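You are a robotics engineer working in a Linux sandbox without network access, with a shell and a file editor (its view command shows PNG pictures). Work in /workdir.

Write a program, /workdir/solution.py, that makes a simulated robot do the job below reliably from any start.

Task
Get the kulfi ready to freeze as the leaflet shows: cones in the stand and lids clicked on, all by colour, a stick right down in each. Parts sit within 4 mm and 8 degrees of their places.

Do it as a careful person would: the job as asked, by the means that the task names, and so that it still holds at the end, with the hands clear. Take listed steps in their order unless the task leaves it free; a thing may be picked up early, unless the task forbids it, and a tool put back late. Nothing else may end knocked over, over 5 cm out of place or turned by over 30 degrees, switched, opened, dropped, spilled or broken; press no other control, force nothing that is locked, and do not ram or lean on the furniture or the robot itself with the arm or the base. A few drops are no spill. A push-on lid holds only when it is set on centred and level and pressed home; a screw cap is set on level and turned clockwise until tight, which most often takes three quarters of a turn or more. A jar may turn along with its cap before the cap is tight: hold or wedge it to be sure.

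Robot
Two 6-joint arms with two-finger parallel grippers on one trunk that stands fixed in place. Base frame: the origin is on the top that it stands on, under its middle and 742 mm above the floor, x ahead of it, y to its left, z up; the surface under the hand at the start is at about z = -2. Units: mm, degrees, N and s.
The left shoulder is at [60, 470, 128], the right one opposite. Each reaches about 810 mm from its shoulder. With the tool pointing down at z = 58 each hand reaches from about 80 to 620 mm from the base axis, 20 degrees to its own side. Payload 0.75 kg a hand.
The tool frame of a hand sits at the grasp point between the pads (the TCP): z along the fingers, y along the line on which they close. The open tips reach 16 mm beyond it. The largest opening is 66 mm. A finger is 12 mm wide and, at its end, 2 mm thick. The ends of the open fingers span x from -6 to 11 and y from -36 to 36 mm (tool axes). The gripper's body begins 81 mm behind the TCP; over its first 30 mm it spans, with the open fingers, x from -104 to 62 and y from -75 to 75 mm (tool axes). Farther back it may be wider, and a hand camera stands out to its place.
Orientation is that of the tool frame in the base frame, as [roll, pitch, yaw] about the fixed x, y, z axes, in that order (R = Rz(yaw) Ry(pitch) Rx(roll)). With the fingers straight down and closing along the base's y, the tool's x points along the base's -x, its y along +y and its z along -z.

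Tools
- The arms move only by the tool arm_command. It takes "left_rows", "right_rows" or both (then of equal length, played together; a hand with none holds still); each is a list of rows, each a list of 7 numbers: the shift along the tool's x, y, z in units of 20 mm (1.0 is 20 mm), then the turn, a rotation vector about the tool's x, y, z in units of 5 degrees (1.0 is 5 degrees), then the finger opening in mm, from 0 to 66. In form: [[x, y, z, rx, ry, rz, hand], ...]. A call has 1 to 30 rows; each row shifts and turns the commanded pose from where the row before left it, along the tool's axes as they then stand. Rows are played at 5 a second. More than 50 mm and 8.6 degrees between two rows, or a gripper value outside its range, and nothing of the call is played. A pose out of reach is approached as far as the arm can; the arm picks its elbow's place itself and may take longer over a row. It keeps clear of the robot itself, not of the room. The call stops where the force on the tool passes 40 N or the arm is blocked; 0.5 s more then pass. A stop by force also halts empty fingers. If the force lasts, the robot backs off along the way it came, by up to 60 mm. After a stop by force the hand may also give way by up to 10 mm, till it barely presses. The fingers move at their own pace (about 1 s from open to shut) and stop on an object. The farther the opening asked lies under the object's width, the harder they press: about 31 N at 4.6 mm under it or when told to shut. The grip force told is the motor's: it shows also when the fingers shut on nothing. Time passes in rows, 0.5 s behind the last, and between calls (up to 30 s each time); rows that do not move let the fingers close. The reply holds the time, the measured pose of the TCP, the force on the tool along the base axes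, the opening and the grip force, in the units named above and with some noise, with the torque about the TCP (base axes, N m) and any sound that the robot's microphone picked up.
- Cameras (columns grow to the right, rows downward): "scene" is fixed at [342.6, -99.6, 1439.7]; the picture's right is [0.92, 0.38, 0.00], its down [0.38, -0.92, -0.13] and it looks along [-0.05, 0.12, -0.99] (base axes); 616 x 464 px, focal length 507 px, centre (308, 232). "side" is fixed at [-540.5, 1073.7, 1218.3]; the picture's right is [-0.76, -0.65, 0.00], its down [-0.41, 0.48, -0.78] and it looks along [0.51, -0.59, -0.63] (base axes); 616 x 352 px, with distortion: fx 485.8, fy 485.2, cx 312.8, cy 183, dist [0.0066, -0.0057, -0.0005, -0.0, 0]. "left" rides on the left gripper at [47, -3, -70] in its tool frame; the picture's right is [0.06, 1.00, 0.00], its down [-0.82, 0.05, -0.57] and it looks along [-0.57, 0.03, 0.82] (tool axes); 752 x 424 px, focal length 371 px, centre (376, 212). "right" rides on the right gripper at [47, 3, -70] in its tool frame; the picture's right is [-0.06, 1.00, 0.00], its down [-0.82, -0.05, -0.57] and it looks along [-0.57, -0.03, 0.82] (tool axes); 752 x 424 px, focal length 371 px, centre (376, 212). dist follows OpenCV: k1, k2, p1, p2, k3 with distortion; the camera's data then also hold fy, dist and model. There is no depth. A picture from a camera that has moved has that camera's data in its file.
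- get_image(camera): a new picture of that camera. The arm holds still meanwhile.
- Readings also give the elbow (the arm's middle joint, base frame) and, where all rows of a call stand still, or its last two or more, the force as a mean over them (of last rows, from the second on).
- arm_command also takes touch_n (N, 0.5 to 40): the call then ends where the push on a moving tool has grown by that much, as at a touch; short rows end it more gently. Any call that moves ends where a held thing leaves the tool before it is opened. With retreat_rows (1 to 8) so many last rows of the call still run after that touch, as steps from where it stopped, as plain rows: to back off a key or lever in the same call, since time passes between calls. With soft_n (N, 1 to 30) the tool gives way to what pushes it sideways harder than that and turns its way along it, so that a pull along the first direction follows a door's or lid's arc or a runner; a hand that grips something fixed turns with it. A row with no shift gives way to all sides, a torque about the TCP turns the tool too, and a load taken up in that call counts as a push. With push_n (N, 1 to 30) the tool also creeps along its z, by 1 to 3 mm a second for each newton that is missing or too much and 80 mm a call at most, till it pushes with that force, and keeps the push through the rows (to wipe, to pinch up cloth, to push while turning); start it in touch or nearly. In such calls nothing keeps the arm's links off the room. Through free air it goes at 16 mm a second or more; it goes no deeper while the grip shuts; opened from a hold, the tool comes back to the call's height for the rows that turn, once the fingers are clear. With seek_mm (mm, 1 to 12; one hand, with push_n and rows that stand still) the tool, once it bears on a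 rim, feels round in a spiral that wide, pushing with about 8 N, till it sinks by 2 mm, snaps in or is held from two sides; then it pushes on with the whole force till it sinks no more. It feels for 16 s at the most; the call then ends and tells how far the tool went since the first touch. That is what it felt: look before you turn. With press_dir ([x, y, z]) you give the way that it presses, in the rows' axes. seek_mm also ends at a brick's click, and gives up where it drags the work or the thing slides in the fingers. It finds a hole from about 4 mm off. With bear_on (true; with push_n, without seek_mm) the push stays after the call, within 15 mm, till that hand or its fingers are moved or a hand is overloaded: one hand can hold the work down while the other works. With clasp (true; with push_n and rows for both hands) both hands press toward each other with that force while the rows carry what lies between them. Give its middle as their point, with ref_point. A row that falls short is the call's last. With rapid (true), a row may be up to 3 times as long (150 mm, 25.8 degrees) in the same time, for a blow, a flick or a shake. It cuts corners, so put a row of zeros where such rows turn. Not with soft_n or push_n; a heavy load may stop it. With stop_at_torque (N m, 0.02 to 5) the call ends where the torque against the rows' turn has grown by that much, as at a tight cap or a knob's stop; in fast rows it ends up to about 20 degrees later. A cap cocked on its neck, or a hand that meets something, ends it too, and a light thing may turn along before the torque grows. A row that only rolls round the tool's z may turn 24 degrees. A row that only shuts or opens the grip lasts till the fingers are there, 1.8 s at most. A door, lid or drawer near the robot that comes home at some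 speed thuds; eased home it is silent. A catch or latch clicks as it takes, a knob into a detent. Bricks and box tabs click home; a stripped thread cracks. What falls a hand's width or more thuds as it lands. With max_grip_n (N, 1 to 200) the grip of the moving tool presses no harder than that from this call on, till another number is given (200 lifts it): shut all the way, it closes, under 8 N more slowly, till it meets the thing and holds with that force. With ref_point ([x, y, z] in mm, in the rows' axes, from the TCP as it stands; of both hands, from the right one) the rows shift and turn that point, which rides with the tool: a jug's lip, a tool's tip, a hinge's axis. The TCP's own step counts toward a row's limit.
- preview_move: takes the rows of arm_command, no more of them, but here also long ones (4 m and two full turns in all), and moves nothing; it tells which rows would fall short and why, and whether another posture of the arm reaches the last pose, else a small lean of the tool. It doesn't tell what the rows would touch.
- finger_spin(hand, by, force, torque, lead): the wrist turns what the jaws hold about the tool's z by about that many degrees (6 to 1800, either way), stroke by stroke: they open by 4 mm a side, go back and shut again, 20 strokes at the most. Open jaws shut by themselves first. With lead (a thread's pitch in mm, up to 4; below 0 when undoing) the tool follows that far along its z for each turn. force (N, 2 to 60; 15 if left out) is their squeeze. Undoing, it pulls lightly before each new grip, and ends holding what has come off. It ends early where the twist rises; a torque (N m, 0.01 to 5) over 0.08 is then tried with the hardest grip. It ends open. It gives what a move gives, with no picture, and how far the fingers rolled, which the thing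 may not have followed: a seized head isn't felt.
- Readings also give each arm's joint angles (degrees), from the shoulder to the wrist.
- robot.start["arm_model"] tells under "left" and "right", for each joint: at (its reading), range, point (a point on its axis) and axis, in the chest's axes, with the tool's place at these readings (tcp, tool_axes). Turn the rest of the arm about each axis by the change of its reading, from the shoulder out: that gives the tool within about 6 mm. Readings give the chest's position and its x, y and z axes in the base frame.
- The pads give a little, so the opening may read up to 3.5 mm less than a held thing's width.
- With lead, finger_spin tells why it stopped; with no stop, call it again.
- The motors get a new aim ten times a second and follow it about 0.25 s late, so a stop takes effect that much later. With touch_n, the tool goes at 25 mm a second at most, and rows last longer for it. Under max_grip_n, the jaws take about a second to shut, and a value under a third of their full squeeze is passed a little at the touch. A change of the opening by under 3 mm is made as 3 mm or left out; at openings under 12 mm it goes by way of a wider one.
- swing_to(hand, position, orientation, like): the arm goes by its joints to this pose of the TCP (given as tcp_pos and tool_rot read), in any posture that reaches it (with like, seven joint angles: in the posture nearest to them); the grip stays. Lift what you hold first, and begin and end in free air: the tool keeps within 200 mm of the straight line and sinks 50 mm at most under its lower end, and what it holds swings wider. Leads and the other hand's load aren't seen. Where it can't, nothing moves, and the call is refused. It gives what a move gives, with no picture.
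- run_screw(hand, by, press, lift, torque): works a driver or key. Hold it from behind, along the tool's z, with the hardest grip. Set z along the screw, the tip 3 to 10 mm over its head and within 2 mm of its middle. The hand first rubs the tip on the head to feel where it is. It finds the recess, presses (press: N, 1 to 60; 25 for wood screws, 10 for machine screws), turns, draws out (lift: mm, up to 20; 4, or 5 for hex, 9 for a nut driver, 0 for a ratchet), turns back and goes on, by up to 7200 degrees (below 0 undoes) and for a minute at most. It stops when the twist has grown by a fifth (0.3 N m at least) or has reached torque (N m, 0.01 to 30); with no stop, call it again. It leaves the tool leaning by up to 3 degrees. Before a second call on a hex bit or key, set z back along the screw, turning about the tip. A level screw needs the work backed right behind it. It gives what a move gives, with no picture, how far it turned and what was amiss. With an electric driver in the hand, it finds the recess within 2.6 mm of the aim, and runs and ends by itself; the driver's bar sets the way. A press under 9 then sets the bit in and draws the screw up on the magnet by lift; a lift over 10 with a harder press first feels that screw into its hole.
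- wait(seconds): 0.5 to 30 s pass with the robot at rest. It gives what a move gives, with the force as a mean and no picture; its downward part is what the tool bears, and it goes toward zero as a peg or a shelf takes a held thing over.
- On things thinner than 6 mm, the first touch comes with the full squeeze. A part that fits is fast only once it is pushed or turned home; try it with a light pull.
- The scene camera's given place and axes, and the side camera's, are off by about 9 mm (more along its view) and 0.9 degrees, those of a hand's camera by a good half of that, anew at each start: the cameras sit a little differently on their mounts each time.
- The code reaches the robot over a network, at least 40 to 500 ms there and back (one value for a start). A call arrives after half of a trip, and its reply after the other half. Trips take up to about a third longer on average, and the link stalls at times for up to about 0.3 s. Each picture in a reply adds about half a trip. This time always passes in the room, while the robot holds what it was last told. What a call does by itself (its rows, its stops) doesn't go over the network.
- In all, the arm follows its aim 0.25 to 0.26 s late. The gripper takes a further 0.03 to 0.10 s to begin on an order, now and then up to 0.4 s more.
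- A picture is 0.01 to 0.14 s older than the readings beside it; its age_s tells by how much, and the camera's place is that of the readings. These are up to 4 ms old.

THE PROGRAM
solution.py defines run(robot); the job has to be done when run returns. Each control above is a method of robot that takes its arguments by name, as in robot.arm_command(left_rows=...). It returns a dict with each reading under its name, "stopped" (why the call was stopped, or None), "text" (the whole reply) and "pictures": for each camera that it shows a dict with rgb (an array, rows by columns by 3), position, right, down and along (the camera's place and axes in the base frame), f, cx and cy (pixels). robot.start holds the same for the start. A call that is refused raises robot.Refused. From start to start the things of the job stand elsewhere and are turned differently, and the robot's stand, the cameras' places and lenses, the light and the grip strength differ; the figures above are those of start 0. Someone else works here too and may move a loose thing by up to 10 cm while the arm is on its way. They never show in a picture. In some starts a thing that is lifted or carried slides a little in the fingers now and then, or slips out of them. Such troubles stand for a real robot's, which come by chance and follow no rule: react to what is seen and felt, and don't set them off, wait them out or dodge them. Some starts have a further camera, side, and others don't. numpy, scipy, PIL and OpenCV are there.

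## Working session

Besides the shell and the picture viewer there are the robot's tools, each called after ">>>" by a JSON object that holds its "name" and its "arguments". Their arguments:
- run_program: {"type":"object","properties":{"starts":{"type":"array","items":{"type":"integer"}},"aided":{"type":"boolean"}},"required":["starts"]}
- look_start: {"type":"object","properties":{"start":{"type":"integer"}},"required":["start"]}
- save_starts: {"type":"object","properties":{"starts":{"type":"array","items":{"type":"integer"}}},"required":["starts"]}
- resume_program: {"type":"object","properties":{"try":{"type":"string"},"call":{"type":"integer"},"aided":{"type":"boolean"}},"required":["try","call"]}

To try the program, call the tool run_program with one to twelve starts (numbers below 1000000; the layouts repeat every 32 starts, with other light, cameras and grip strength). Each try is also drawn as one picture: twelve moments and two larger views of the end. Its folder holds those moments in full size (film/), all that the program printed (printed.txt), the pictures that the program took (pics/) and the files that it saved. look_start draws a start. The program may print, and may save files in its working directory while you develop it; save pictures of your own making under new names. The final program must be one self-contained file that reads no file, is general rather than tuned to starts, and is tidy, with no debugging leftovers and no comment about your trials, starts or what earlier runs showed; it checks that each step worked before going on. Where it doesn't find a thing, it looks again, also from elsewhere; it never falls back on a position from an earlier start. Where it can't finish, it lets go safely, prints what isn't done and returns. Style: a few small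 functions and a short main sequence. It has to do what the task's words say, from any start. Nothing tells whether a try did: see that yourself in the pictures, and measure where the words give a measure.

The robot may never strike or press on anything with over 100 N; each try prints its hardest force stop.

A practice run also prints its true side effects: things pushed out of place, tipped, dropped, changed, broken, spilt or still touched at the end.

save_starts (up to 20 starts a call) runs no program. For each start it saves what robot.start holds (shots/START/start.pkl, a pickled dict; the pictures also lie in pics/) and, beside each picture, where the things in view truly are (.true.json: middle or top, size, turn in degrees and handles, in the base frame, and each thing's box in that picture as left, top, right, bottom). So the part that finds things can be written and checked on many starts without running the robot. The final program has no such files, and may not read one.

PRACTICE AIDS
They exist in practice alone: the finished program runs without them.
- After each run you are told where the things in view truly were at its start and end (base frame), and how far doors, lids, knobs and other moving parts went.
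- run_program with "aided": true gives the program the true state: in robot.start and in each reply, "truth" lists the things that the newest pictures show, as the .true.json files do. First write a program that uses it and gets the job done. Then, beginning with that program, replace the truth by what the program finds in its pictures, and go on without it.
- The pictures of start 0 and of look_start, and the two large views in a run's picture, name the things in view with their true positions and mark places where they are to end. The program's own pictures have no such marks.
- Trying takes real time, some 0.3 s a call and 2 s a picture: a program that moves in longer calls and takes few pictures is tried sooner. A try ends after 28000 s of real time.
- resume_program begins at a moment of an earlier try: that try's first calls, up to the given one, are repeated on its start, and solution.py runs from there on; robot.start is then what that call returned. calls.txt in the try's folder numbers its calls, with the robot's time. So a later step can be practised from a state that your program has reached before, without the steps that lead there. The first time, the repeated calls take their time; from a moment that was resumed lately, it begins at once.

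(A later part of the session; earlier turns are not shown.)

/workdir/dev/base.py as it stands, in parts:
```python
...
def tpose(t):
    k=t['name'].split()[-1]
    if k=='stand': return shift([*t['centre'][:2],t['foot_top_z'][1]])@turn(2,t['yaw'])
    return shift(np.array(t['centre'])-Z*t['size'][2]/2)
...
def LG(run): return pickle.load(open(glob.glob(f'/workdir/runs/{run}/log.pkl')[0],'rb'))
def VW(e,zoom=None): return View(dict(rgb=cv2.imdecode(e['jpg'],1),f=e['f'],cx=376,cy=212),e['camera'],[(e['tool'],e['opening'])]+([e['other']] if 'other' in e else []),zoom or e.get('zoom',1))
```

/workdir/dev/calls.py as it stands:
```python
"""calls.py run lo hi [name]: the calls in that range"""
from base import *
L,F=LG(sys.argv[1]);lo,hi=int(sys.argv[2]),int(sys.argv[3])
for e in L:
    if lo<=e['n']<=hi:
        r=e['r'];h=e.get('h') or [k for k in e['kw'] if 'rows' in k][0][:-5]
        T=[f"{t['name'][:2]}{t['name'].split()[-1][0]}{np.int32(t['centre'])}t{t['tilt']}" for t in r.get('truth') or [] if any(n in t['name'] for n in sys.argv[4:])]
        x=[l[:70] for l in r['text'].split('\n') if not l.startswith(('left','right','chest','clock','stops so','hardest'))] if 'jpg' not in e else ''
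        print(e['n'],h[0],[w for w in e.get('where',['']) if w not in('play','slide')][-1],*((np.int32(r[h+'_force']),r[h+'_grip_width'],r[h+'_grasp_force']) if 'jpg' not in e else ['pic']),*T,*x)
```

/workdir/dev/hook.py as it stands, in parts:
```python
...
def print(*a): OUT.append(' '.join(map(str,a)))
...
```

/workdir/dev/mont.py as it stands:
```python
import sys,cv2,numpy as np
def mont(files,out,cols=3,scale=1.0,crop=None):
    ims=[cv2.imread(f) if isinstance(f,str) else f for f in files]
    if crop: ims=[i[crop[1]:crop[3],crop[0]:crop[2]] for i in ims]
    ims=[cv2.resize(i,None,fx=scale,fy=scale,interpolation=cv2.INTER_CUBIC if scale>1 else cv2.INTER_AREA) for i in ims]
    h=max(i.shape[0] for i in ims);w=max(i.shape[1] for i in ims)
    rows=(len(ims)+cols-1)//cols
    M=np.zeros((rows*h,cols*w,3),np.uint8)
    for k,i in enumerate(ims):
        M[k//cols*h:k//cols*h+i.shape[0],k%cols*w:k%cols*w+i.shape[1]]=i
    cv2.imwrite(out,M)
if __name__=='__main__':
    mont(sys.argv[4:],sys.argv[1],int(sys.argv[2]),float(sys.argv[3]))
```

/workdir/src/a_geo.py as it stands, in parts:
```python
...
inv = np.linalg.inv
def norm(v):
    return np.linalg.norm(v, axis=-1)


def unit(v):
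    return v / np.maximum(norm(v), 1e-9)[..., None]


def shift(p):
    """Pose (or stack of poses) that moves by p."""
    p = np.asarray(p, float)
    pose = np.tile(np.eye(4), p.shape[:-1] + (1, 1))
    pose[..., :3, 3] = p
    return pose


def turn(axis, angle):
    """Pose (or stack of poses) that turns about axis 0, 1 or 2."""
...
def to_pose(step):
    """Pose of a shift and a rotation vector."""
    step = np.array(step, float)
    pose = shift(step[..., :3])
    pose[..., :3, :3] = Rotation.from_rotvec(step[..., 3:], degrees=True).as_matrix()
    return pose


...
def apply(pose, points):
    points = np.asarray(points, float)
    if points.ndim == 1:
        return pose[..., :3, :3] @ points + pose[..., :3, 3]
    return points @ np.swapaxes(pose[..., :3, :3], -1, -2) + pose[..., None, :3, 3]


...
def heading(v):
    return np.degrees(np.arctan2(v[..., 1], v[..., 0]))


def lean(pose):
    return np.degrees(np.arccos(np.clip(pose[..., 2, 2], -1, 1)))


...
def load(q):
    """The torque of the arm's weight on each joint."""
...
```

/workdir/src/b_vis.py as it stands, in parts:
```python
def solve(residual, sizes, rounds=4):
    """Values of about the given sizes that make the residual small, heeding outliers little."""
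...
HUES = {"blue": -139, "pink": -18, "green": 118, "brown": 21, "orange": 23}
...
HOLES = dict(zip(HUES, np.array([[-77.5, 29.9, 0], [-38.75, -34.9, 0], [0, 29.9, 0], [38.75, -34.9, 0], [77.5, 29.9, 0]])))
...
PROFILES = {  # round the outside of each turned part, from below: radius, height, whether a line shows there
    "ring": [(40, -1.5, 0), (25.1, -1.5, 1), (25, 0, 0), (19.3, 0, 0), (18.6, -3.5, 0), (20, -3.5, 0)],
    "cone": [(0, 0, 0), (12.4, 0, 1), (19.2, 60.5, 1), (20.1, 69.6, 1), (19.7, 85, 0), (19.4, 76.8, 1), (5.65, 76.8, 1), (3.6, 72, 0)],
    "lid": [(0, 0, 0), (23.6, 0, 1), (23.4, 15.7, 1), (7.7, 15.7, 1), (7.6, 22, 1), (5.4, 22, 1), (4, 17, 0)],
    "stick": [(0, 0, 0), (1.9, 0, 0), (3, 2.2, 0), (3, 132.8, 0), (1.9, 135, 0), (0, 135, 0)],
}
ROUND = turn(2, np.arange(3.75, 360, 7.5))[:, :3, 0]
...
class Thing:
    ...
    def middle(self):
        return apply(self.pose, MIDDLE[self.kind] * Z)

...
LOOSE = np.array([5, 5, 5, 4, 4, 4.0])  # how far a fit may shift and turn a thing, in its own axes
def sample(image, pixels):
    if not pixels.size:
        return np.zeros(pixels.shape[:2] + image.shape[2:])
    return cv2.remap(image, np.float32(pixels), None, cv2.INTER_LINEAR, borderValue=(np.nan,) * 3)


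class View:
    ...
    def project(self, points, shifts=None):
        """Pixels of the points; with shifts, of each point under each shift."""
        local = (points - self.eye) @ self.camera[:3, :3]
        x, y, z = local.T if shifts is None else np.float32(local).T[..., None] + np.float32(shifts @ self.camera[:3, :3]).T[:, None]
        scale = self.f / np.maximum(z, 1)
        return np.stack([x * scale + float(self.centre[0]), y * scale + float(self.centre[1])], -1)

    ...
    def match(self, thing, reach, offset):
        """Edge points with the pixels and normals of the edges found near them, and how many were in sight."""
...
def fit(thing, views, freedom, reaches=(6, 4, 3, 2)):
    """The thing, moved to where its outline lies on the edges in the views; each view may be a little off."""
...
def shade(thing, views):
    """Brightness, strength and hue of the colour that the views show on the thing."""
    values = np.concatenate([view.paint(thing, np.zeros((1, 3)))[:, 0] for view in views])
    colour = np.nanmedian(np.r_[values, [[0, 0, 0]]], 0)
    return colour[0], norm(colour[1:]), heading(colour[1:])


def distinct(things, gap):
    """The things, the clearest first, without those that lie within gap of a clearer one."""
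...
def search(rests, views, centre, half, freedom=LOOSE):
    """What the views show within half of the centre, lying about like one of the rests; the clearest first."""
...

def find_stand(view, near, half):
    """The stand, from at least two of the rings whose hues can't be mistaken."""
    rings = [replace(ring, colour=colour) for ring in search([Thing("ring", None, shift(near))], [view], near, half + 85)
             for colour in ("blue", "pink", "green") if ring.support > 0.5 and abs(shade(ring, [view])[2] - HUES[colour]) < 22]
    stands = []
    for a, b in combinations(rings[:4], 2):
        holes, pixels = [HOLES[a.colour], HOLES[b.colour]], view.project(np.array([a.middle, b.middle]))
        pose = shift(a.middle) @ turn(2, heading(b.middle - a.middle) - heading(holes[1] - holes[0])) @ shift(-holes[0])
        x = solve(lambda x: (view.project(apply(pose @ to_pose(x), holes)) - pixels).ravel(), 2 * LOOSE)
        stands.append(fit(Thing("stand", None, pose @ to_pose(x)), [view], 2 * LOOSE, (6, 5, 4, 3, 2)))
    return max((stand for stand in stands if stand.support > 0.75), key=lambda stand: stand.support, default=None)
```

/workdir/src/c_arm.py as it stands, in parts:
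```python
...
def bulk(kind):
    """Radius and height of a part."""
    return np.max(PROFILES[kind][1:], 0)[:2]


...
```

View /tmp/m.png

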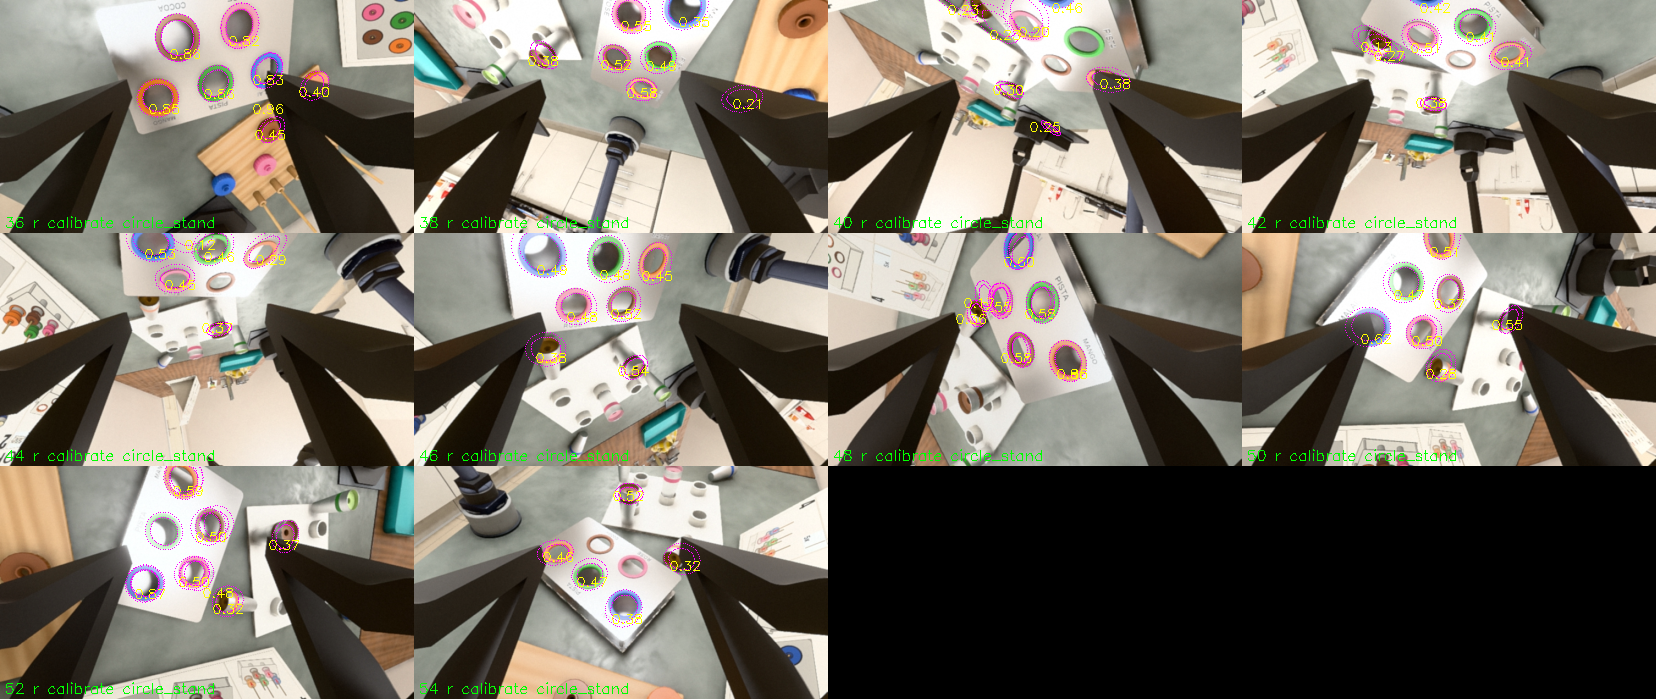

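```bash
cd /workdir && python - <<'E'
import re
s=open('src/b_vis.py').read()
old=s[s.index('def find_stand'):]
new='''def find_stand(view, near, half):
    """The stand, from at least two of the rings whose hues can't be mistaken."""
    levels = [Thing("ring", None, shift(near + rise * Z)) for rise in range(-50, 51, 20)]
    rings = [replace(ring, colour=colour) for ring in search(levels, [view], near, half + 85, 2 * LOOSE)
             for colour in ("blue", "pink", "green") if ring.support > 0.5 and abs(shade(ring, [view])[2] - HUES[colour]) < 22]
    stands = []
    for a, b in combinations(rings[:4], 2):
        holes, pixels = [HOLES[a.colour], HOLES[b.colour]], view.project(np.array([a.middle, b.middle]))
        pose = shift(a.middle) @ turn(2, heading(b.middle - a.middle) - heading(holes[1] - holes[0])) @ shift(-holes[0])
        x = solve(lambda x: (view.project(apply(pose @ to_pose(x), holes)) - pixels).ravel(), 2 * LOOSE)
        stands.append(fit(Thing("stand", None, pose @ to_pose(x)), [view], 2 * LOOSE, (6, 5, 4, 3, 2)))
    return max((stand for stand in stands if stand.support > 0.75), key=lambda stand: stand.support, default=None)
'''
open('src/b_vis.py','w').write(s.replace(old,new))
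E
cd dev && export OMP_NUM_THREADS=1 && cat > q1.py <<'E'
from base import *
L,F=LG(sys.argv[1])
P=[e for e in L if 'jpg' in e and 'circle_stand' in e['where']][:28]
t=time.time()
for e in P:
    s=find_stand(VW(e),e['stand'][:3,3],70)
    print(e['n'],e['h'][0],s and (round(s.support,2),s.middle.round(),round(lean(s.pose))),'toolz',e['tool'][2,3].round())
print(time.time()-t)
print([t for e in P for t in e['r']['truth'] if 'stand' in t['name']][0])
E
timeout 500 python q1.py 015_start19
```

```text
5 l (np.float64(0.97), array([301., -80.,  62.]), 2) toolz 282.0
7 l (np.float64(0.96), array([299., -75.,  52.]), 3) toolz 224.0
9 l (np.float64(0.94), array([291., -72.,  49.]), 3) toolz 244.0
11 l (np.float64(0.95), array([294., -76.,  55.]), 2) toolz 233.0
13 l (np.float64(0.96), array([288., -67.,  43.]), 3) toolz 218.0
15 l (np.float64(0.95), array([299., -74.,  53.]), 3) toolz 198.0
17 l (np.float64(0.96), array([299., -71.,  55.]), 2) toolz 225.0
19 l (np.float64(0.95), array([293., -65.,  42.]), 3) toolz 220.0
21 l (np.float64(0.97), array([302., -74.,  59.]), 2) toolz 195.0
23 l (np.float64(0.96), array([295., -84.,  67.]), 1) toolz 237.0
25 l (np.float64(0.95), array([301., -83.,  65.]), 1) toolz 198.0
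27 l (np.float64(0.97), array([304., -82.,  67.]), 1) toolz 270.0
29 l (np.float64(0.96), array([299., -79.,  59.]), 2) toolz 193.0
31 l (np.float64(0.96), array([295., -73.,  51.]), 2) toolz 216.0
36 r (np.float64(0.96), array([311., -72.,  55.]), 6) toolz 219.0
38 r (np.float64(0.97), array([310., -89.,  26.]), 5) toolz 260.0
40 r (np.float64(0.9), array([294., -96.,  21.]), 6) toolz 179.0
42 r (np.float64(0.96), array([306., -99.,  22.]), 6) toolz 216.0
44 r (np.float64(0.95), array([ 303., -103.,   17.]), 6) toolz 212.0
46 r (np.float64(0.95), array([314., -97.,  22.]), 7) toolz 223.0
48 r (np.float64(0.96), array([301., -51.,  73.]), 6) toolz 202.0
50 r (np.float64(0.94), array([ 309., -105.,   21.]), 7) toolz 234.0
52 r (np.float64(0.96), array([ 310., -105.,   24.]), 8) toolz 248.0
54 r (np.float64(0.96), array([ 273., -107.,    8.]), 8) toolz 225.0
56 r (np.float64(0.96), array([ 299., -102.,   21.]), 7) toolz 247.0
58 r (np.float64(0.93), array([ 285., -102.,   18.]), 7) toolz 226.0
60 r (np.float64(0.83), array([282., -99.,  18.]), 6) toolz 216.0
62 r (np.float64(0.87), array([ 294., -100.,   23.]), 6) toolz 247.0
13.388656377792358
{'name': 'kulfi stand', 'centre': [296.0, -85.0, 22.0], 'size': [230.0, 150.0, 54.0], 'yaw': 155.0, 'tilt': 0, 'foot_top_z': [-5.0, 49.0]}
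```

```bash
cd /workdir && cut -c1-230 runs/015_start10/out.txt | head -120
```

```text
[62 142s] cal 28 [0.22 0.16 0.34 0.23 0.11 0.05] [0.77 0.9  1.02]
[104 269s] found cone br0.79/br gr0.76/bl pi0.80/pi or0.59/or bl0.54/or
[124 311s] found lid or0.82/or br0.78/br bl0.80/bl gr0.81/gr pi0.73/pi
[144 345s] found stick pi0.85 bl0.80 or0.82 gr0.83 br0.84
[144 345s] cone orange 83 [379. 114.   8.]
   M locate cone [147, 149] 0.51 [-0.5 -0.7  0.4] z -42.9 d[-0.6  0.3  1.4] tilt 84/84.0 or
   M pick cone [151] 0.66 [0.5 1.4 2. ] z -40.9 d[-1.  -1.1 -0.5] tilt 84/84.0 or
   M line_up ring [163, 165] 0.9 [ 0.6 -1.1 -0.4] z -0.4 lean 0.2
   M line_up cone [167] 0.84 [ 0.7 -1.4 -2.8] z 27.6 d[-0.1 -0.   1.5] tilt 18/20.3 or
   E [-67.  36.  58.   2.  51.  -2.] hold [-0.2  0.  11.7] [-55.2   0. ] 40.3
     20:1.6,18.9 12:0.7,11.3 6:1.6,5.8 3:0.7,3.1 2:1.3,1.6 2:0.8,0.3 2:1.3,1.6 2:1.0,1.1 2:0.5,1.5 -9:0.6,-8.0 -25:5.5,-27.3 -38:10.2,-41.6 -47:11.3,-48.2
   M locate cone [185, 187] 0.79 [-4.2  0.6  1.1] z -44.8 d[ 1.8 -1.6  1.1] tilt 19/16.9 or
fit_part: it doesn't sit right
[193 442s] cone orange 17 [ 311. -114.   66.]
   M locate cone [196, 198] 0.81 [ 1.  -0.7  0.2] z -43.9 d[ 0.  -0.3  0.6] tilt 19/18.7 or
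   M pick cone [201] 0.76 [-0.5 -0.3  2. ] z -41.8 d[ 0.5  0.  -1.4] tilt 19/19.0 or
   M line_up ring [208, 210] 0.9 [ 0.2 -0.5  1.7] z 1.3 lean 0.1
   M line_up cone [212] 0.82 [-2.  -0.5 -0.1] z 24.3 d[ 0.3 -0.1  0.4] tilt 7/6.5 or
   E [  48.   23.   75.   12.   90. -135.] hold [-1.8  0.4  8.6] [-8.7  1.5] 38.9
     20:0.6,20.3 12:0.6,12.3 6:0.9,5.0 3:0.2,3.0 -9:0.6,-9.4 -25:0.5,-24.2 -38:0.3,-38.8 -47:0.2,-46.5
   M locate cone [224, 226] 0.84 [ 0.6 -0.6 -2.6] z -48.1 d[-0.3  0.4  0.6] tilt 0/0.5 or
[226 504s] cone brown 0 [237. 161.  71.]
   M locate cone [230, 232] 0.87 [-0.4  0.   0.3] z -43.4 d[-0.6 -1.4 -1.1] tilt 0/0.2 br
   M pick cone [234] 0.84 [ 0.  -0.  -0.2] z -43.6 d[-0.6 -1.5 -0.9] tilt 0/0.5 br
   M line_up ring [241, 243] 0.89 [ 0.3 -1.  -1.1] z -1.1 lean 0.2
   M line_up cone [245] 0.88 [ 0.3 -0.3 -0.3] z 25.5 d[ 0.1 -0.7  1. ] tilt 1/0.5 br
   E [-71.  35.  55.  -1.  69.   4.] hold [-0.2  0.2  8.4] [-19.8  -0.5] 38.7
     20:0.8,19.3 12:0.6,11.6 6:0.2,6.6 3:1.6,2.7 2:0.9,1.7 2:0.0,1.5 -9:1.6,-9.2 -25:1.0,-25.0 -38:1.3,-37.7 -47:0.5,-46.6
   M locate cone [260, 262] 0.83 [-0.4 -0.   1.8] z -47.6 d[-0.1 -0.5  0.1] tilt 0/0.3 br
[262 583s] cone green 1 [367. 335.  73.]
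   M locate cone [266, 268] 0.82 [ 1.   1.  -2.2] z -43.2 d[-1.7 -2.2 -1.3] tilt 0/0.3 bl
   M pick cone [270] 0.81 [-0.1 -1.1 -0.5] z -43.7 d[-1.6 -1.3 -0.8] tilt 0/0.3 bl
   M line_up ring [277, 279] 0.92 [ 0.2  0.1 -0.1] z -0.1 lean 0.2
   M line_up cone [281] 0.89 [-0.3  0.2  0.8] z 27.0 d[-0.1 -0.9 -0.5] tilt 0/0.7 bl
   E [-64.  33.  57.   1.  74.   1.] hold [ 0.1 -0.1  7.1] [-14.4   0. ] 38.5
     20:0.4,21.1 12:0.9,13.1 6:1.4,7.4 3:1.6,1.1 2:1.5,1.0 2:2.8,5.9 2:1.2,0.1 2:1.1,0.1 2:0.6,1.1 -9:1.5,-8.1 -25:0.9,-24.0 -38:0.6,-38.6 -47:0.8,-46.8
   M locate cone [299, 301] 0.81 [-0.8 -1.2  1.3] z -45.5 d[ 0.9 -0.5 -2. ] tilt 0/1.5 bl
[301 666s] cone pink 0 [286. 301.  75.]
   M locate cone [304, 306] 0.72 [ 0.7 -1.6 -3.7] z -43.2 d[-1.3 -2.  -1.3] tilt 0/0.2 pi
   M pick cone [308] 0.74 [-0.7 -0.4  0.8] z -42.4 d[-0.6 -1.6 -2.1] tilt 0/0.2 pi
   M line_up ring [315, 317] 0.92 [-0.4  0.1 -0.1] z -0.1 lean 0.6
   M line_up cone [319] 0.89 [ 0.  -0.8 -0.4] z 24.7 d[ 0.3 -1.3 -0.1] tilt 0/0.5 pi
   E [-70.  25.  70.  -0.  74.   6.] hold [-0.6 -0.2  8.6] [-9.7 -0.1] 38.5
     20:1.4,19.6 12:0.5,11.6 6:1.3,7.0 3:0.5,3.7 -9:1.1,-9.3 -25:0.9,-24.8 -38:0.7,-38.1 -47:0.8,-47.1
   M locate cone [332, 334] 0.86 [-0.4 -1.   1.2] z -45.9 d[-0.   0.  -1.5] tilt 0/1.5 pi
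[334 738s] cone blue 5 [ 353. -258.   43.]
   M locate cone [336, 338] 0.28 [0. 0. 0.] z -70.7 d[-32.8 134.   23.3] tilt 0/4.7 or
[449 1058s] found cone bl0.69/gr
fit_part: the blue cone isn't where it should be
[455 1068s] cone blue 83 [ 80. 252.   9.]
   M locate cone [459, 461] 0.82 [ 0.9  1.1 -0.2] z -42.8 d[-0.8 -2.1  1.2] tilt 84/83.9 gr
   M pick cone [463] 0.7 [-0.5 -0.9  2.7] z -40.2 d[-0.4 -1.1 -1.5] tilt 84/83.7 gr
   M line_up ring [475, 477] 0.89 [ 0.1  0.5 -0.6] z -0.6 lean 0.2
   M line_up cone [479] 0.47 [ -4.2   8.3 -11.5] z 15.3 d[-5.4 11.1 -4. ] tilt 22/11.3 gr
   E [-61.  21.  76.   0.  72.   4.] hold [11.6 -0.4 17.7] [1.4 0.1] 38.5
     20:0.8,21.3 12:0.3,12.1 6:0.2,6.8 3:0.2,1.1 -9:1.9,-5.7 -25:0.6,-22.4 -38:0.5,-40.3 -47:1.4,-46.5
   M locate cone [491, 493] 0.24 [0. 0. 0.] z -47.9 d[-8.6 34.3 20.4] tilt 75/0.4 gr
[505 1166s] found cone bl0.72/or
fit_part: the blue cone isn't where it should be
[511 1176s] cone blue 1 [ 317. -122.   66.]
   M locate cone [514, 516] 0.59 [-0.2 -0.5  0.5] z -47.4 d[ 1.3 -0.1 -0.1] tilt 0/0.3 or
   M pick cone [519] 0.65 [ 1.1  0.2 -0.5] z -47.8 d[-0.2 -0.   0.3] tilt 0/0.6 or
   M line_up ring [526, 528] 0.6 [-0.1  0.8 -0.5] z -1.1 lean 0.8
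   M line_up cone [530] 0.84 [-0.9 -0.6  1.7] z 34.0 d[ 0.4 -1.1  1.6] tilt 3/3.6 or
   E [68. 31. 60. -7. 72. 36.] hold [0.5 0.1 6.1] [-18.7   2.6] 38.3
     20:2.3,35.4 12:4.6,10.6 6:3.9,10.4 3:2.2,-1.8 2:1.5,-0.8 2:1.6,-2.0 2:1.2,-1.6 2:1.3,-1.7 2:1.9,-1.7 2:2.4,-1.8 -9:2.0,-6.1 -25:2.6,-20.5
fit_part: it is caught on its way in
[548 1256s] cone blue 1 [294.  34.  93.]
   M locate cone [551, 553] 0 [0. 0. 0.] z -21.7 d[-9.9 28.8 -5.8] tilt 75/0.9 gr
[565 1296s] found cone bl0.53/or
fit_part: the blue cone isn't where it should be
[571 1306s] cone blue 84 [206. 105.   6.]
   M locate cone [574, 577] 0.65 [-1.5 -2.8  1.1] z -44.7 d[-0.4  0.5  2.9] tilt 84/83.5 or
   M pick cone [579] 0.68 [0.8 1.  1.9] z -42.9 d[-1.1 -0.6  1. ] tilt 84/83.5 or
   M line_up ring [592, 594] 0.41 [0. 0. 0.] z -1.1 lean 0.8
fit_part: the blue ring isn't where it should be
[599 1363s] cone blue 0 [317. 125. 229.]
   M line_up ring [602, 604] 0.38 [0. 0. 0.] z -1.1 lean 0.8
fit_part: the blue ring isn't where it should be
[609 1382s] cone blue 0 [210.  78. 196.]
   M line_up ring [612, 614] 0.6 [-0.5  0.6  0.1] z -1.0 lean 1.7
   M line_up cone [616] 0.87 [ 1.  -0.6 -9.6] z 17.3 d[-1.  -1.3  0.2] tilt 0/0.5 or
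   E [-60.  36.  50.  -4. 101. 154.] hold [ 2.8 -0.1 17.3] [-9.3 -0.1] 38.7
     20:0.6,21.3 12:1.3,14.3 6:0.8,3.9 3:1.5,1.0 2:1.5,0.9 2:1.5,2.7 2:1.2,2.3 2:1.0,0.5 2:1.1,3.7 2:1.1,3.7 -9:1.3,-12.3 -25:0.3,-24.3 -38:0.4,-38.0 -47:0.4,-46.3
   M locate cone [635, 637] 0.86 [-0.5  0.1  0.7] z -46.7 d[-0.9 -0.8 -0.8] tilt 0/0.1 or
[637 1436s] lid blue 13 [ 180. -240.    9.]
   M locate lid [641, 643] 0.79 [-0.3  0.5 -1. ] z -47.1 d[ 0.2 -1.1 -1.6] tilt 13/13.0 bl
   M pick lid [646] 0.85 [-0.8  0.1  2.4] z -44.8 d[ 1.  -1.2 -4. ] tilt 13/12.7 bl
   M line_up cone [653, 655] 0.65 [ 0.2 -0.2 -3.4] z -50.0 d[-1.3 -2.3  2.6] tilt 0/3.5 or
   M line_up lid [657] 0.86 [-0.  -1.3 -4.6] z 58.7 d[-0.7 -0.4  2.3] tilt 0/0.5 bl
   E [ 62.  32.  65.   9.  67. 153.] hold [-2.5 -0.  12.1] [14.6  0.2] 44.0
     20:0.7,19.5 12:0.9,10.8 6:0.6,6.2 3:0.5,2.7 -6:0.6,-5.5 -13:0.7,-12.0 -13F10:1.3,-13.3 -13F18:3.6,-14.6 -13F26:7.5,-20.3 -13F34:8.7,-21.5 -13:2.1,-16.0
fit_part: it doesn't click
[673 1514s] lid blue 0 [291.  30. 134.]
   M line_up cone [677, 679] 0.68 [ 0.9 -1.5  1. ] z -49.0 d[-1.  -2.6  1.6] tilt 0/3.7 or
   M line_up lid [681] 0.75 [ 3.2  2.3 10. ] z 70.3 d[ 0.  -0.5  1.7] tilt 5/4.5 bl
   E [  67.   32.   64.   -5.   68. -149.] hold [3.8 0.2 3.4] [10.1 -0.6] 46.4
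     20:0.4,21.0 12:0.5,12.5 6:1.6,6.2 3:1.2,0.7 2:0.1,1.4 -6:1.0,-5.5 -13:1.2,-11.5 -13F10:0.6,-12.7 -13F18:1.3,-12.9 -13F26:1.6,-13.1 -13F34:13.6,-33.8 -13:0.6,-11.3
fit_part: it doesn't click
[698 1565s] lid blue 1 [294.  31. 140.]
   M line_up cone [701, 703] 0.54 [-2.4 -0.5  0.2] z -48.8 d[ 1.7 -0.6  2.4] tilt 0/3.2 or
   M line_up lid [705] 0.31 [0. 0. 0.] z 60.0 d[ 8.8 -1.4 24. ] tilt 6/0.1 bl
fit_part: the blue lid isn't where it should be
[710 1585s] lid blue 0 [294.  29. 165.]
   M line_up cone [714, 716] 0.6 [-0.1 -0.1  1.9] z -47.0 d[ 0.8 -0.5  0.5] tilt 0/1.8 or
   M line_up lid [718] 0.37 [0. 0. 0.] z 61.1 d[-7.8  3.8 23.9] tilt 6/0.2 bl
fit_part: the blue lid isn't where it should be
[723 1610s] lid blue 0 [292.  31. 148.]
   M line_up cone [726, 728] 0.53 [ 0.3  0.4 -1.2] z -48.3 d[ 0.2 -0.6  1.8] tilt 0/1.2 or
   M line_up lid [730] 0.32 [0. 0. 0.] z 63.6 d[ 2.   8.1 25.4] tilt 7/0.4 bl
fit_part: the blue lid isn't where it should be
[735 1633s] lid blue 0 [290.  31. 228.]
   M line_up cone [739, 741] 0.53 [-0.6 -1.2  1.3] z -47.0 d[0.4 1.6 0.5] tilt 0/1.3 or
   M line_up lid [743] 0.37 [0. 0. 0.] z 61.3 d[ 5.7 -7.4 28.7] tilt 5/0.2 bl
fit_part: the blue lid isn't where it should be
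[748 1658s] lid blue 0 [292.  32. 125.]
   M line_up cone [751, 753] 0.5 [ 1.1  0.9 -2. ] z -48.9 d[-1.2  1.1  2.5] tilt 0/2.8 or
   M line_up lid [755] 0.28 [0. 0. 0.] z 62.8 d[ 5.6  5.2 29.2] tilt 6/0.2 bl
fit_part: the blue lid isn't where it should be
[760 1682s] lid blue 0 [290.  30. 238.]
```

```bash
cd /workdir && python - <<'E'
import glob,re
for f in sorted(glob.glob('runs/015_*/out.txt')):
    L=open(f).read().split('\n');ly=False
    for i,l in enumerate(L):
        m=re.match(r'\[(\d+) \d+s\] (\w+) (\w+) (\d+) ',l)
        if m: ly=m[2]=='cone' and int(m[4])>45;h=l
        if ly and 'M line_up cone' in l: print(f[9:-8],h[:50],'|',l.split()[4],l[l.index('tilt'):],L[i+1][L[i+1].find('hold'):])
E
cd dev; export OMP_NUM_THREADS=1; python calls.py 015_start10 152 162 orange; python calls.py 015_start10 464 473 green;  python show.py 015_start10 167 479 185 s.7
```

```text
start0 [161 344s] cone brown 86 [217. 140.  17.] | 0.82 tilt 16/17.1 br hold [-1.2 -0.   9.8] [-37.2  -0.2] 40.0
start10 [144 345s] cone orange 83 [379. 114.   8.] | 0.84 tilt 18/20.3 or hold [-0.2  0.  11.7] [-55.2   0. ] 40.3
start10 [455 1068s] cone blue 83 [ 80. 252.   9.] | 0.47 tilt 22/11.3 gr hold [11.6 -0.4 17.7] [1.4 0.1] 38.5
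start11 [320 707s] cone green 84 [260. 293.  21.] | 0.9 tilt 1/1.6 gr hold [ 0.4 -0.1 15.1] [-13.5  -0.7] 38.9
start13 [264 616s] cone blue 83 [401. 443.  17.] | 0.88 tilt 3/3.2 bl hold [-0.3 -0.2 12.6] [-13.1  -0.3] 40.5
start5 [192 451s] cone orange 82 [417.  44.  19.] | 0.82 tilt 10/10.8 or hold [ 0.2  0.1 11.9] [-35.5  -0.6] 40.2
start7 [125 262s] cone orange 83 [477.  89.  11.] | 0.92 tilt 14/14.4 or hold [ 0.3 -0.3  9.4] [-48.    5.2] 38.6
start7 [164 338s] cone green 85 [228. 435.   8.] | 0.79 tilt 21/20.2 gr hold [ 0.8 -0.1 10.3] [-45.   -0.1] 38.6
start7 [238 494s] cone blue 82 [535. 352.  10.] | 0.7 tilt 33/31.9 bl hold [-1.1  0.1 10.3] [-51.8  -0. ] 40.2
start8 [158 340s] cone brown 82 [176.  49.  13.] | 0.84 tilt 8/8.8 br hold [ 3.3 -0.2 16.7] [-24.2  -0.3] 38.6
start9 [257 523s] cone blue 84 [500. 215.  16.] | 0.87 tilt 18/18.5 bl hold [ 0.9 -0.1 12. ] [-28.3  -0.3] 40.3
152 l pick [1 0 3] 62.0 0.0 orc[388 145   8]t84 orl[ 448 -161    9]t16
153 l pick [ 1 -1  2] 62.0 0.0 orc[388 145   8]t84 orl[ 448 -161    9]t16
154 l pick [ 1 -1  4] 62.0 0.1 orc[388 145   8]t84 orl[ 448 -161    9]t16
155 l grip [0 0 3] 40.3 19.4 orc[388 146   8]t84 orl[ 448 -161    9]t16
156 l pick [ 1  0 -6] 40.3 19.9 orc[387 146  91]t84 orl[ 448 -161    9]t16
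157 l travel [ 4 -4  2] 40.3 19.0 orc[257 288 173]t50 orl[ 448 -161    9]t16
158 l grip [ 3 -5  1] 40.7 6.0 orc[267 279 163]t18 orl[ 448 -161    9]t16
159 l grip [ 3 -4  0] 40.7 4.1 orc[267 279 163]t18 orl[ 448 -161    9]t16
160 l grip [ 4 -5  0] 40.7 4.5 orc[267 279 163]t18 orl[ 448 -161    9]t16
161 l grip [ 2 -5  1] 40.3 19.5 orc[267 279 163]t18 orl[ 448 -161    9]t16
162 l travel [-4  7 -2] 40.3 18.7 orc[361  59 142]t18 orl[ 448 -161    9]t16
464 l pick [1 0 4] 61.6 0.1 grc[110 264   8]t84 grl[ 403 -305   12]t0
465 l pick [ 0 -1  4] 61.6 0.0 grc[110 264   8]t84 grl[ 403 -305   12]t0
466 l pick [-1  0  4] 61.6 0.1 grc[110 264   8]t84 grl[ 403 -305   12]t0
467 l grip [0 0 6] 40.7 20.2 grc[110 265   8]t84 grl[ 403 -305   12]t0
468 l pick [ 0 -1 -6] 40.7 20.3 grc[110 265  92]t84 grl[ 403 -305   12]t0
469 l travel [-5  5 -4] 40.7 19.6 grc[295 292 195]t96 grl[ 403 -305   12]t0
470 l grip [-3  2 -2] 38.7 5.2 grc[262 260 148]t22 grl[ 403 -305   12]t0
471 l grip [-2  2 -1] 38.9 4.3 grc[262 260 148]t22 grl[ 403 -305   12]t0
472 l grip [-4  3 -1] 38.9 4.0 grc[262 260 148]t22 grl[ 403 -305   12]t0
473 l grip [-3  3 -3] 38.5 19.1 grc[262 260 148]t22 grl[ 403 -305   12]t0
```

View /tmp/m.png

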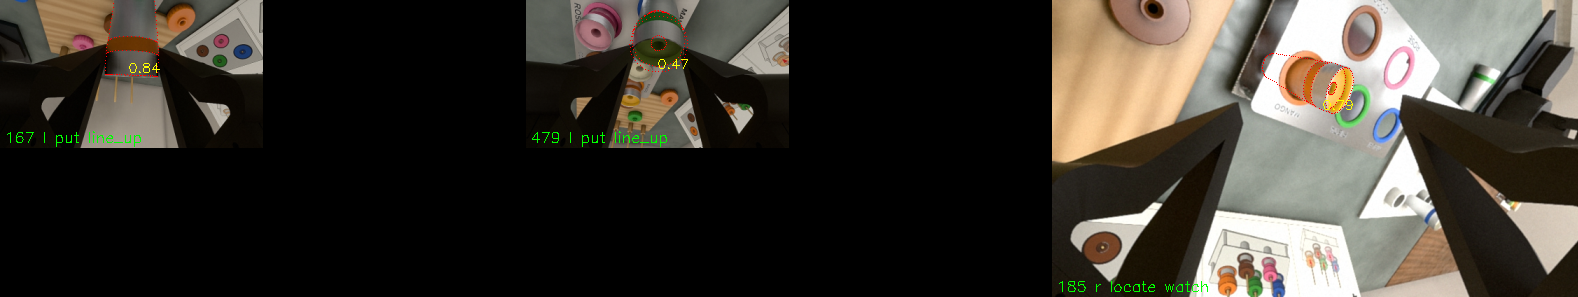

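```bash
cd /workdir/dev && export OMP_NUM_THREADS=1 && cat > q2.py <<'E'
from base import *
def band(view,thing,idx):
    (r0,z0,_),(r1,z1,_)=PROFILES[thing.kind][idx:idx+2]
    points=apply(thing.pose,ROUND*(r0+r1)/2+Z*(z0+z1)/2);normals=unit(ROUND*(z1-z0)-Z*(r1-r0))@thing.pose[:3,:3].T
    v=sample(view.image,view.project(points[(unit(view.eye-points)*normals).sum(1)>.2],np.zeros((1,3))))[:,0]
    v=v[np.isfinite(v).all(1)]
    if len(v)<4: return [np.nan]*3
    c=np.median(v,0);return c[0],norm(c[1:]),heading(c[1:])
R=[]
for run in sys.argv[2:]:
    L,F=LG('015_start'+run);W=None
    for e in L:
        if 'jpg' not in e or e['stand'] is None or not e['things']: continue
        T=e['r'].get('truth') or []
        if W is None:
            t=[t for x in L for t in x['r'].get('truth') or [] if 'stand' in t['name']][0];W=e['stand']@inv(tpose(t))
        if not ('survey' in e['where'] or 'locate' in e['where'] or 'peek' in e['where']): continue
        v=None
        for kind in('cone','lid','ring'):
            for t in distinct([Thing(k,c,p,s) for ns,k,c,p,s,_ in F if e['n'] in ns and k==kind and s>.55 and len(ns)<3],25):
                c=apply(t.pose,Z*bulk(kind)[1]/2);m=[x for x in T if x['name'].endswith(kind) and norm(apply(W,x['centre'])-c)<8]
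                if not m and kind!='ring': continue
                v=v or VW(e);R.append((run,e['n'],kind,m[0]['name'].split()[0] if m else t.colour,lean(t.pose),*band(v,t,2),*(band(v,t,5) if kind=='cone' else [np.nan]*3)))
pickle.dump(R,open(f'/tmp/col{sys.argv[1]}.pkl','wb'))
E
timeout 550 python q2.py a 0 1 2 4 5 & timeout 550 python q2.py b 7 8 9 10 11 13; wait
python - <<'E'
import pickle,numpy as np,warnings;warnings.simplefilter('ignore')
R=pickle.load(open('/tmp/cola.pkl','rb'))+pickle.load(open('/tmp/colb.pkl','rb'))
for kind,o in(('ring',5),('cone',5),('cone',8),('lid',5)):
    for c in 'blue pink green brown orange'.split():
        A=np.array([r[o:o+3] for r in R if r[2]==kind and r[3]==c]);A=np.c_[A,A[:,1]/A[:,0]]
        print(kind,o,c,len(A),np.isfinite(A[:,0]).sum(),*[np.nanpercentile(A[:,i],[0,5,50,95,100]).round(0 if i<3 else 2) for i in range(4)])
E
```

```text
ring 5 blue 24 24 [ 56.  58.  93. 108. 125.] [ 37.  48. 109. 141. 144.] [-147. -146. -141. -139. -138.] [0.65 0.77 1.23 1.37 1.4 ]
ring 5 pink 20 20 [ 98.  98. 135. 146. 147.] [ 67.  76.  95. 109. 109.] [-21. -20. -15.  -7.  -6.] [0.62 0.63 0.76 0.83 0.89]
ring 5 green 22 22 [ 55.  58.  83. 103. 109.] [ 73.  77.  99. 118. 119.] [109. 110. 115. 117. 118.] [0.75 0.96 1.24 1.36 1.41]
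ring 5 brown 22 22 [51. 54. 72. 84. 87.] [ 65.  66.  88.  98. 108.] [21. 21. 23. 24. 24.] [0.99 1.07 1.25 1.34 1.34]
ring 5 orange 24 24 [ 82.  87. 118. 129. 135.] [ 89.  95. 130. 158. 165.] [20. 20. 23. 26. 27.] [0.78 0.8  1.12 1.37 1.43]
cone 5 blue 67 50 [ 21.  31.  56.  93. 134.] [ 21.  29.  51. 122. 129.] [-154. -144. -138. -131. -128.] [0.37 0.39 1.06 1.63 1.76]
cone 5 pink 63 51 [ 36.  43.  89. 126. 132.] [ 45.  49.  78.  98. 104.] [-16. -15.  -9.  -2.  -0.] [0.56 0.59 0.81 1.39 1.5 ]
cone 5 green 88 72 [22. 24. 48. 85. 97.] [ 29.  34.  63.  93. 121.] [ 91.  95. 110. 116. 117.] [0.45 0.79 1.36 1.69 1.85]
cone 5 brown 85 55 [21. 23. 41. 68. 78.] [24. 27. 44. 68. 81.] [20. 21. 24. 28. 28.] [0.44 0.55 1.13 1.72 1.87]
cone 5 orange 82 61 [ 27.  45.  68. 104. 118.] [ 48.  76. 111. 159. 174.] [21. 23. 25. 29. 29.] [0.98 1.09 1.67 2.09 2.15]
cone 8 blue 67 62 [ 75. 105. 154. 175. 180.] [17. 29. 47. 62. 71.] [33. 37. 42. 54. 61.] [0.1  0.2  0.32 0.43 0.51]
cone 8 pink 63 63 [ 69. 107. 140. 166. 167.] [35. 46. 66. 81. 83.] [-19. -10.  -2.   6.   7.] [0.21 0.29 0.5  0.6  0.66]
cone 8 green 88 70 [ 22.  56. 124. 151. 173.] [ 8. 21. 64. 89. 95.] [34. 54. 73. 85. 93.] [0.08 0.23 0.56 0.9  1.33]
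cone 8 brown 85 79 [ 28.  42.  79. 136. 143.] [22. 32. 54. 77. 88.] [13. 18. 23. 27. 30.] [0.16 0.25 0.78 1.17 1.48]
cone 8 orange 82 77 [ 63.  76. 118. 146. 159.] [  9.  80. 124. 173. 184.] [30. 33. 37. 41. 72.] [0.07 0.56 1.17 1.66 1.81]
lid 5 blue 45 45 [ 57.  65.  88. 117. 122.] [ 86.  95. 117. 137. 155.] [-144. -144. -142. -138. -137.] [0.86 0.98 1.39 1.65 1.7 ]
lid 5 pink 48 48 [ 89. 104. 135. 153. 159.] [ 65.  73.  97. 118. 130.] [-22. -22. -13.  -6.  -2.] [0.41 0.49 0.74 1.01 1.2 ]
lid 5 green 39 39 [ 45.  47.  80. 133. 138.] [ 53.  55.  88. 110. 113.] [ 97. 102. 113. 123. 130.] [0.44 0.45 1.27 1.63 1.7 ]
lid 5 brown 43 43 [ 49.  53.  82. 126. 136.] [ 34.  44.  74. 101. 109.] [15. 16. 20. 25. 26.] [0.25 0.39 0.94 1.5  1.61]
lid 5 orange 38 38 [ 69.  85. 121. 146. 146.] [ 94.  94. 128. 180. 194.] [17. 18. 22. 29. 32.] [0.64 0.66 1.04 2.02 2.18]
```

```bash
cd /workdir/dev && python - <<'E'
import pickle,numpy as np,warnings;warnings.simplefilter('ignore')
R=pickle.load(open('/tmp/cola.pkl','rb'))+pickle.load(open('/tmp/colb.pkl','rb'))
f=lambda A:' '.join(f'{a[0]:.0f}/{a[1]:.0f}' for a in A[:3] if np.isfinite(a[0]))
for run in '0 1 2 4 5 7 8 9 10 11 13'.split():
    for c in 'brown orange'.split():
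        C=[r for r in R if r[2]=='cone' and r[3]==c and r[0]==run];D=[r for r in R if r[2]=='lid' and r[3]==c and r[0]==run]
        print(run.rjust(2),c[:2],'LY' if C[0][4]>45 else 'up',f([r[5:8] for r in C]).ljust(24),'|',f([r[8:11] for r in C]).ljust(24),'| lid',f([r[5:8] for r in D]))
E
```

```text
 0 br LY 57/81 56/77 61/67        |                          | lid 95/35 53/70 59/72
 0 or up 99/109 83/131 67/116     | 101/158 104/163 117/167  | lid 100/157 86/179 104/166
 1 br up 23/29 41/37 23/34        | 52/44 62/55 65/37        | lid 113/49 49/75 52/76
 1 or up 49/64 70/106 58/99       | 74/119 85/142 99/138     | lid 124/94 102/141 114/103
 2 br up 45/59 45/68 42/58        | 72/67 79/75 72/63        | lid 106/57 109/57 58/89
 2 or up 100/107 97/130 89/122    | 126/150 113/171 122/156  | lid 128/123
 4 br up 31/40 45/50 39/53        | 87/57 97/72 80/56        | lid 127/91
 4 or up 95/93 92/110 101/119     | 118/161 116/160 136/131  | lid 142/100
 5 br up 44/39 47/47 57/46        | 64/59 70/68 76/65        | lid 117/45 53/78 64/87
 5 or LY 105/174 47/91 54/82      | 127/135 76/130           | lid 78/157
 7 br up 63/29 60/38 53/34        | 69/54 71/62 78/62        | lid 90/44 84/60 49/79
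 7 or LY 100/164 104/163 118/136  | 137/9                    | lid 124/94 112/138 90/177
 8 br LY 50/59 57/65 67/63        |                          | lid 131/73
 8 or up 81/91 80/115 71/111      | 83/134 101/122 108/117   | lid 146/97
 9 br up 78/46 72/53 64/48        | 82/69 88/79 87/72        | lid 84/101 97/77 87/107
 9 or up 108/118 102/141 102/136  | 124/130 121/145 131/116  | lid 146/94 136/113 116/162
10 br up 55/24 36/26 41/31        | 61/48 47/46 60/44        | lid 136/34
10 or LY 65/125 77/148 60/112     | 137/82 123/151           | lid 123/141
11 br up 62/40 62/52 63/56        | 61/61 74/76 90/72        | lid 80/95 74/100 70/70
11 or up 86/130 95/159 74/141     | 104/162 118/181 125/180  | lid 137/110 104/194 131/128
13 br up 69/33 55/48 56/43        | 70/57 78/68 78/63        | lid 80/58 90/56 57/84
13 or up 88/102 89/143 66/129     | 109/163 113/180 121/184  | lid 146/95 131/129 105/179
```

```bash
cd /workdir/dev && export OMP_NUM_THREADS=1 && python - <<'E'
import json,numpy as np
L=json.load(open('layouts.json'))
print('lying',[(int(n),int(t['centre'][0]),int(t['centre'][1])) for n,T in L.items() for t in T if t['name'].endswith('cone') and t['tilt']>20])
for k in('cone','lid','stick'):
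    A=np.array([t['centre'] for T in L.values() for t in T if t['name'].endswith(k)]);print(k,len(A),A.min(0),A.max(0))
print('tilts',sorted({t['tilt'] for T in L.values() for t in T if t['name'].endswith('cone')}),sorted({t['tilt'] for T in L.values() for t in T if t['name'].endswith('lid')}))
E
python show.py 015_start10 63-88 s.55
```

```text
lying [(3, 485, 367), (23, 233, 383), (8, 193, 415), (8, 192, 69), (5, 425, 72), (17, 473, 83), (26, 461, 80), (27, 173, 155), (21, 333, 75), (9, 483, 236), (11, 128, 240), (13, 404, 414), (14, 520, 262), (19, 500, 405), (19, 423, 38), (30, 428, 53), (24, 235, 37), (7, 502, 357), (7, 224, 408), (7, 465, 116), (0, 213, 168), (20, 415, 371), (10, 110, 264), (10, 388, 145), (18, 212, 248), (38, 391, 79)]
cone 155 [110.  37.   7.] [542. 427.  52.]
lid 155 [ 127. -393.    2.] [ 516. -144.   20.]
stick 151 [ 204. -472.   68.] [ 504. -316.   77.]
tilts [0, 84, 85] [0, 13, 14, 15, 16, 17, 18, 19, 21, 23, 24]
```

View /tmp/m.png

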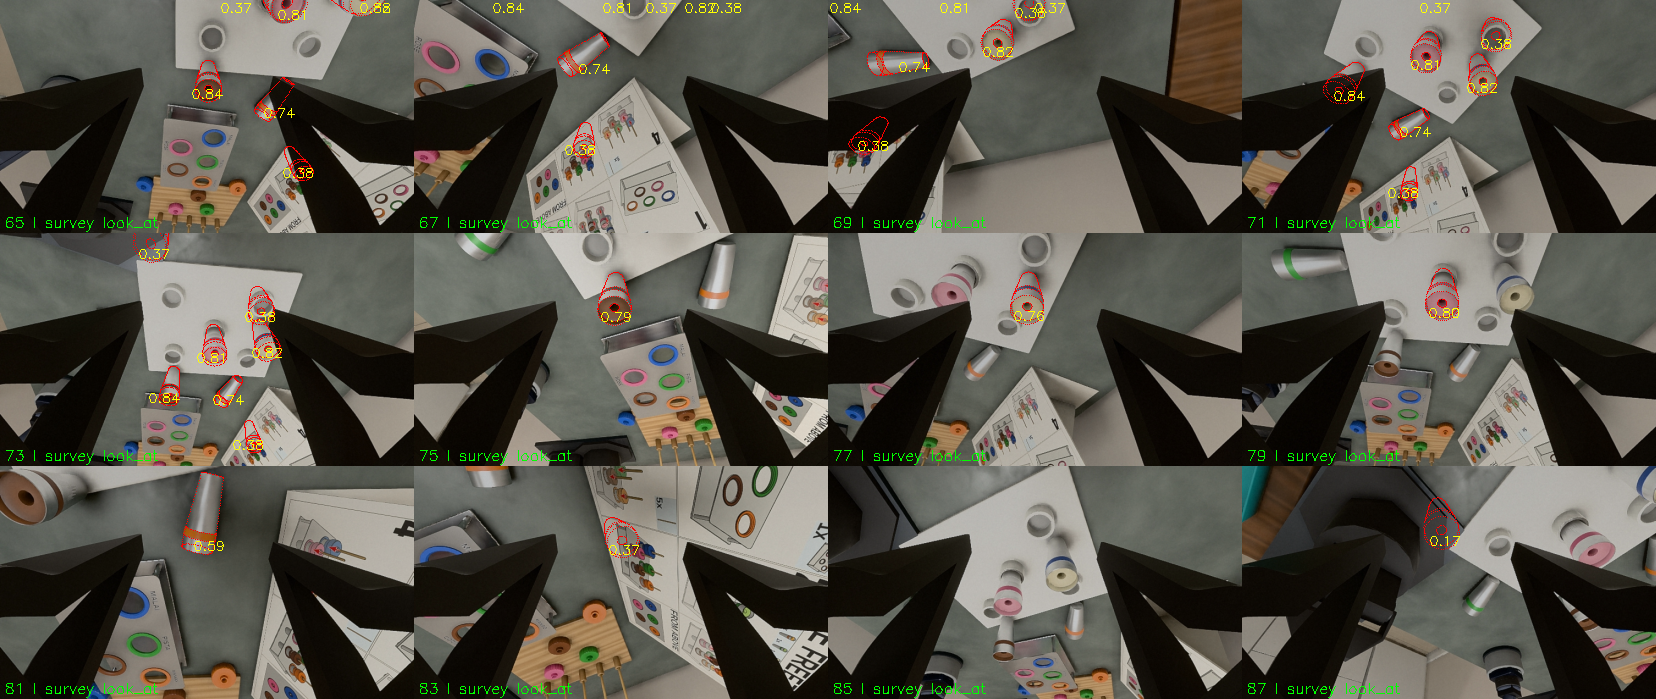

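```bash
cd /workdir/dev && export OMP_NUM_THREADS=1 && grep -A7 -m1 "cone green" ../runs/015_start8/out.txt | cut -c1-200; grep -c . ../runs/015_start8/out.txt; grep "green" ../runs/015_start8/out.txt | cut -c1-100|tail -8; python show.py 015_start8 $(grep -A1 -m1 "cone green" ../runs/015_start8/out.txt | tail -1 | sed 's/.*cone \[\([0-9]*\), \([0-9]*\)\].*/\1 \2/') s1
```

```text
[199 428s] cone green 85 [191. 444.  10.]
   M locate cone [202, 204] 0.66 [ 0.4  0.1 -1.2] z -44.3 d[3.6 0.6 2.6] tilt 84/83.6 gr
fit_part: the arm has no room there
[210 451s] cone green 84 [191. 444.   9.]
   M locate cone [214, 216] 0.69 [ 0.2 -2.1  2.1] z -41.7 d[3.6 2.7 0.3] tilt 84/84.1 gr
fit_part: the arm has no room there
[222 478s] cone green 84 [191. 442.  11.]
   M locate cone [225, 227] 0.6 [-0.8  1.9 -0.3] z -42.8 d[4.4 0.7 0.9] tilt 84/83.4 gr
47
[222 478s] cone green 84 [191. 442.  11.]
[233 498s] cone green 83 [191. 444.  11.]
[244 521s] cone green 85 [192. 443.  12.]
[255 540s] cone green 84 [191. 443.  12.]
[266 563s] cone green 84 [191. 446.  10.]
[277 584s] cone green 84 [190. 443.  12.]
fit_part: the green cone isn't where it should be
Not done: blue cone, pink cone, green cone, blue lid, pink lid, green lid, brown lid, orange lid, bl
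```

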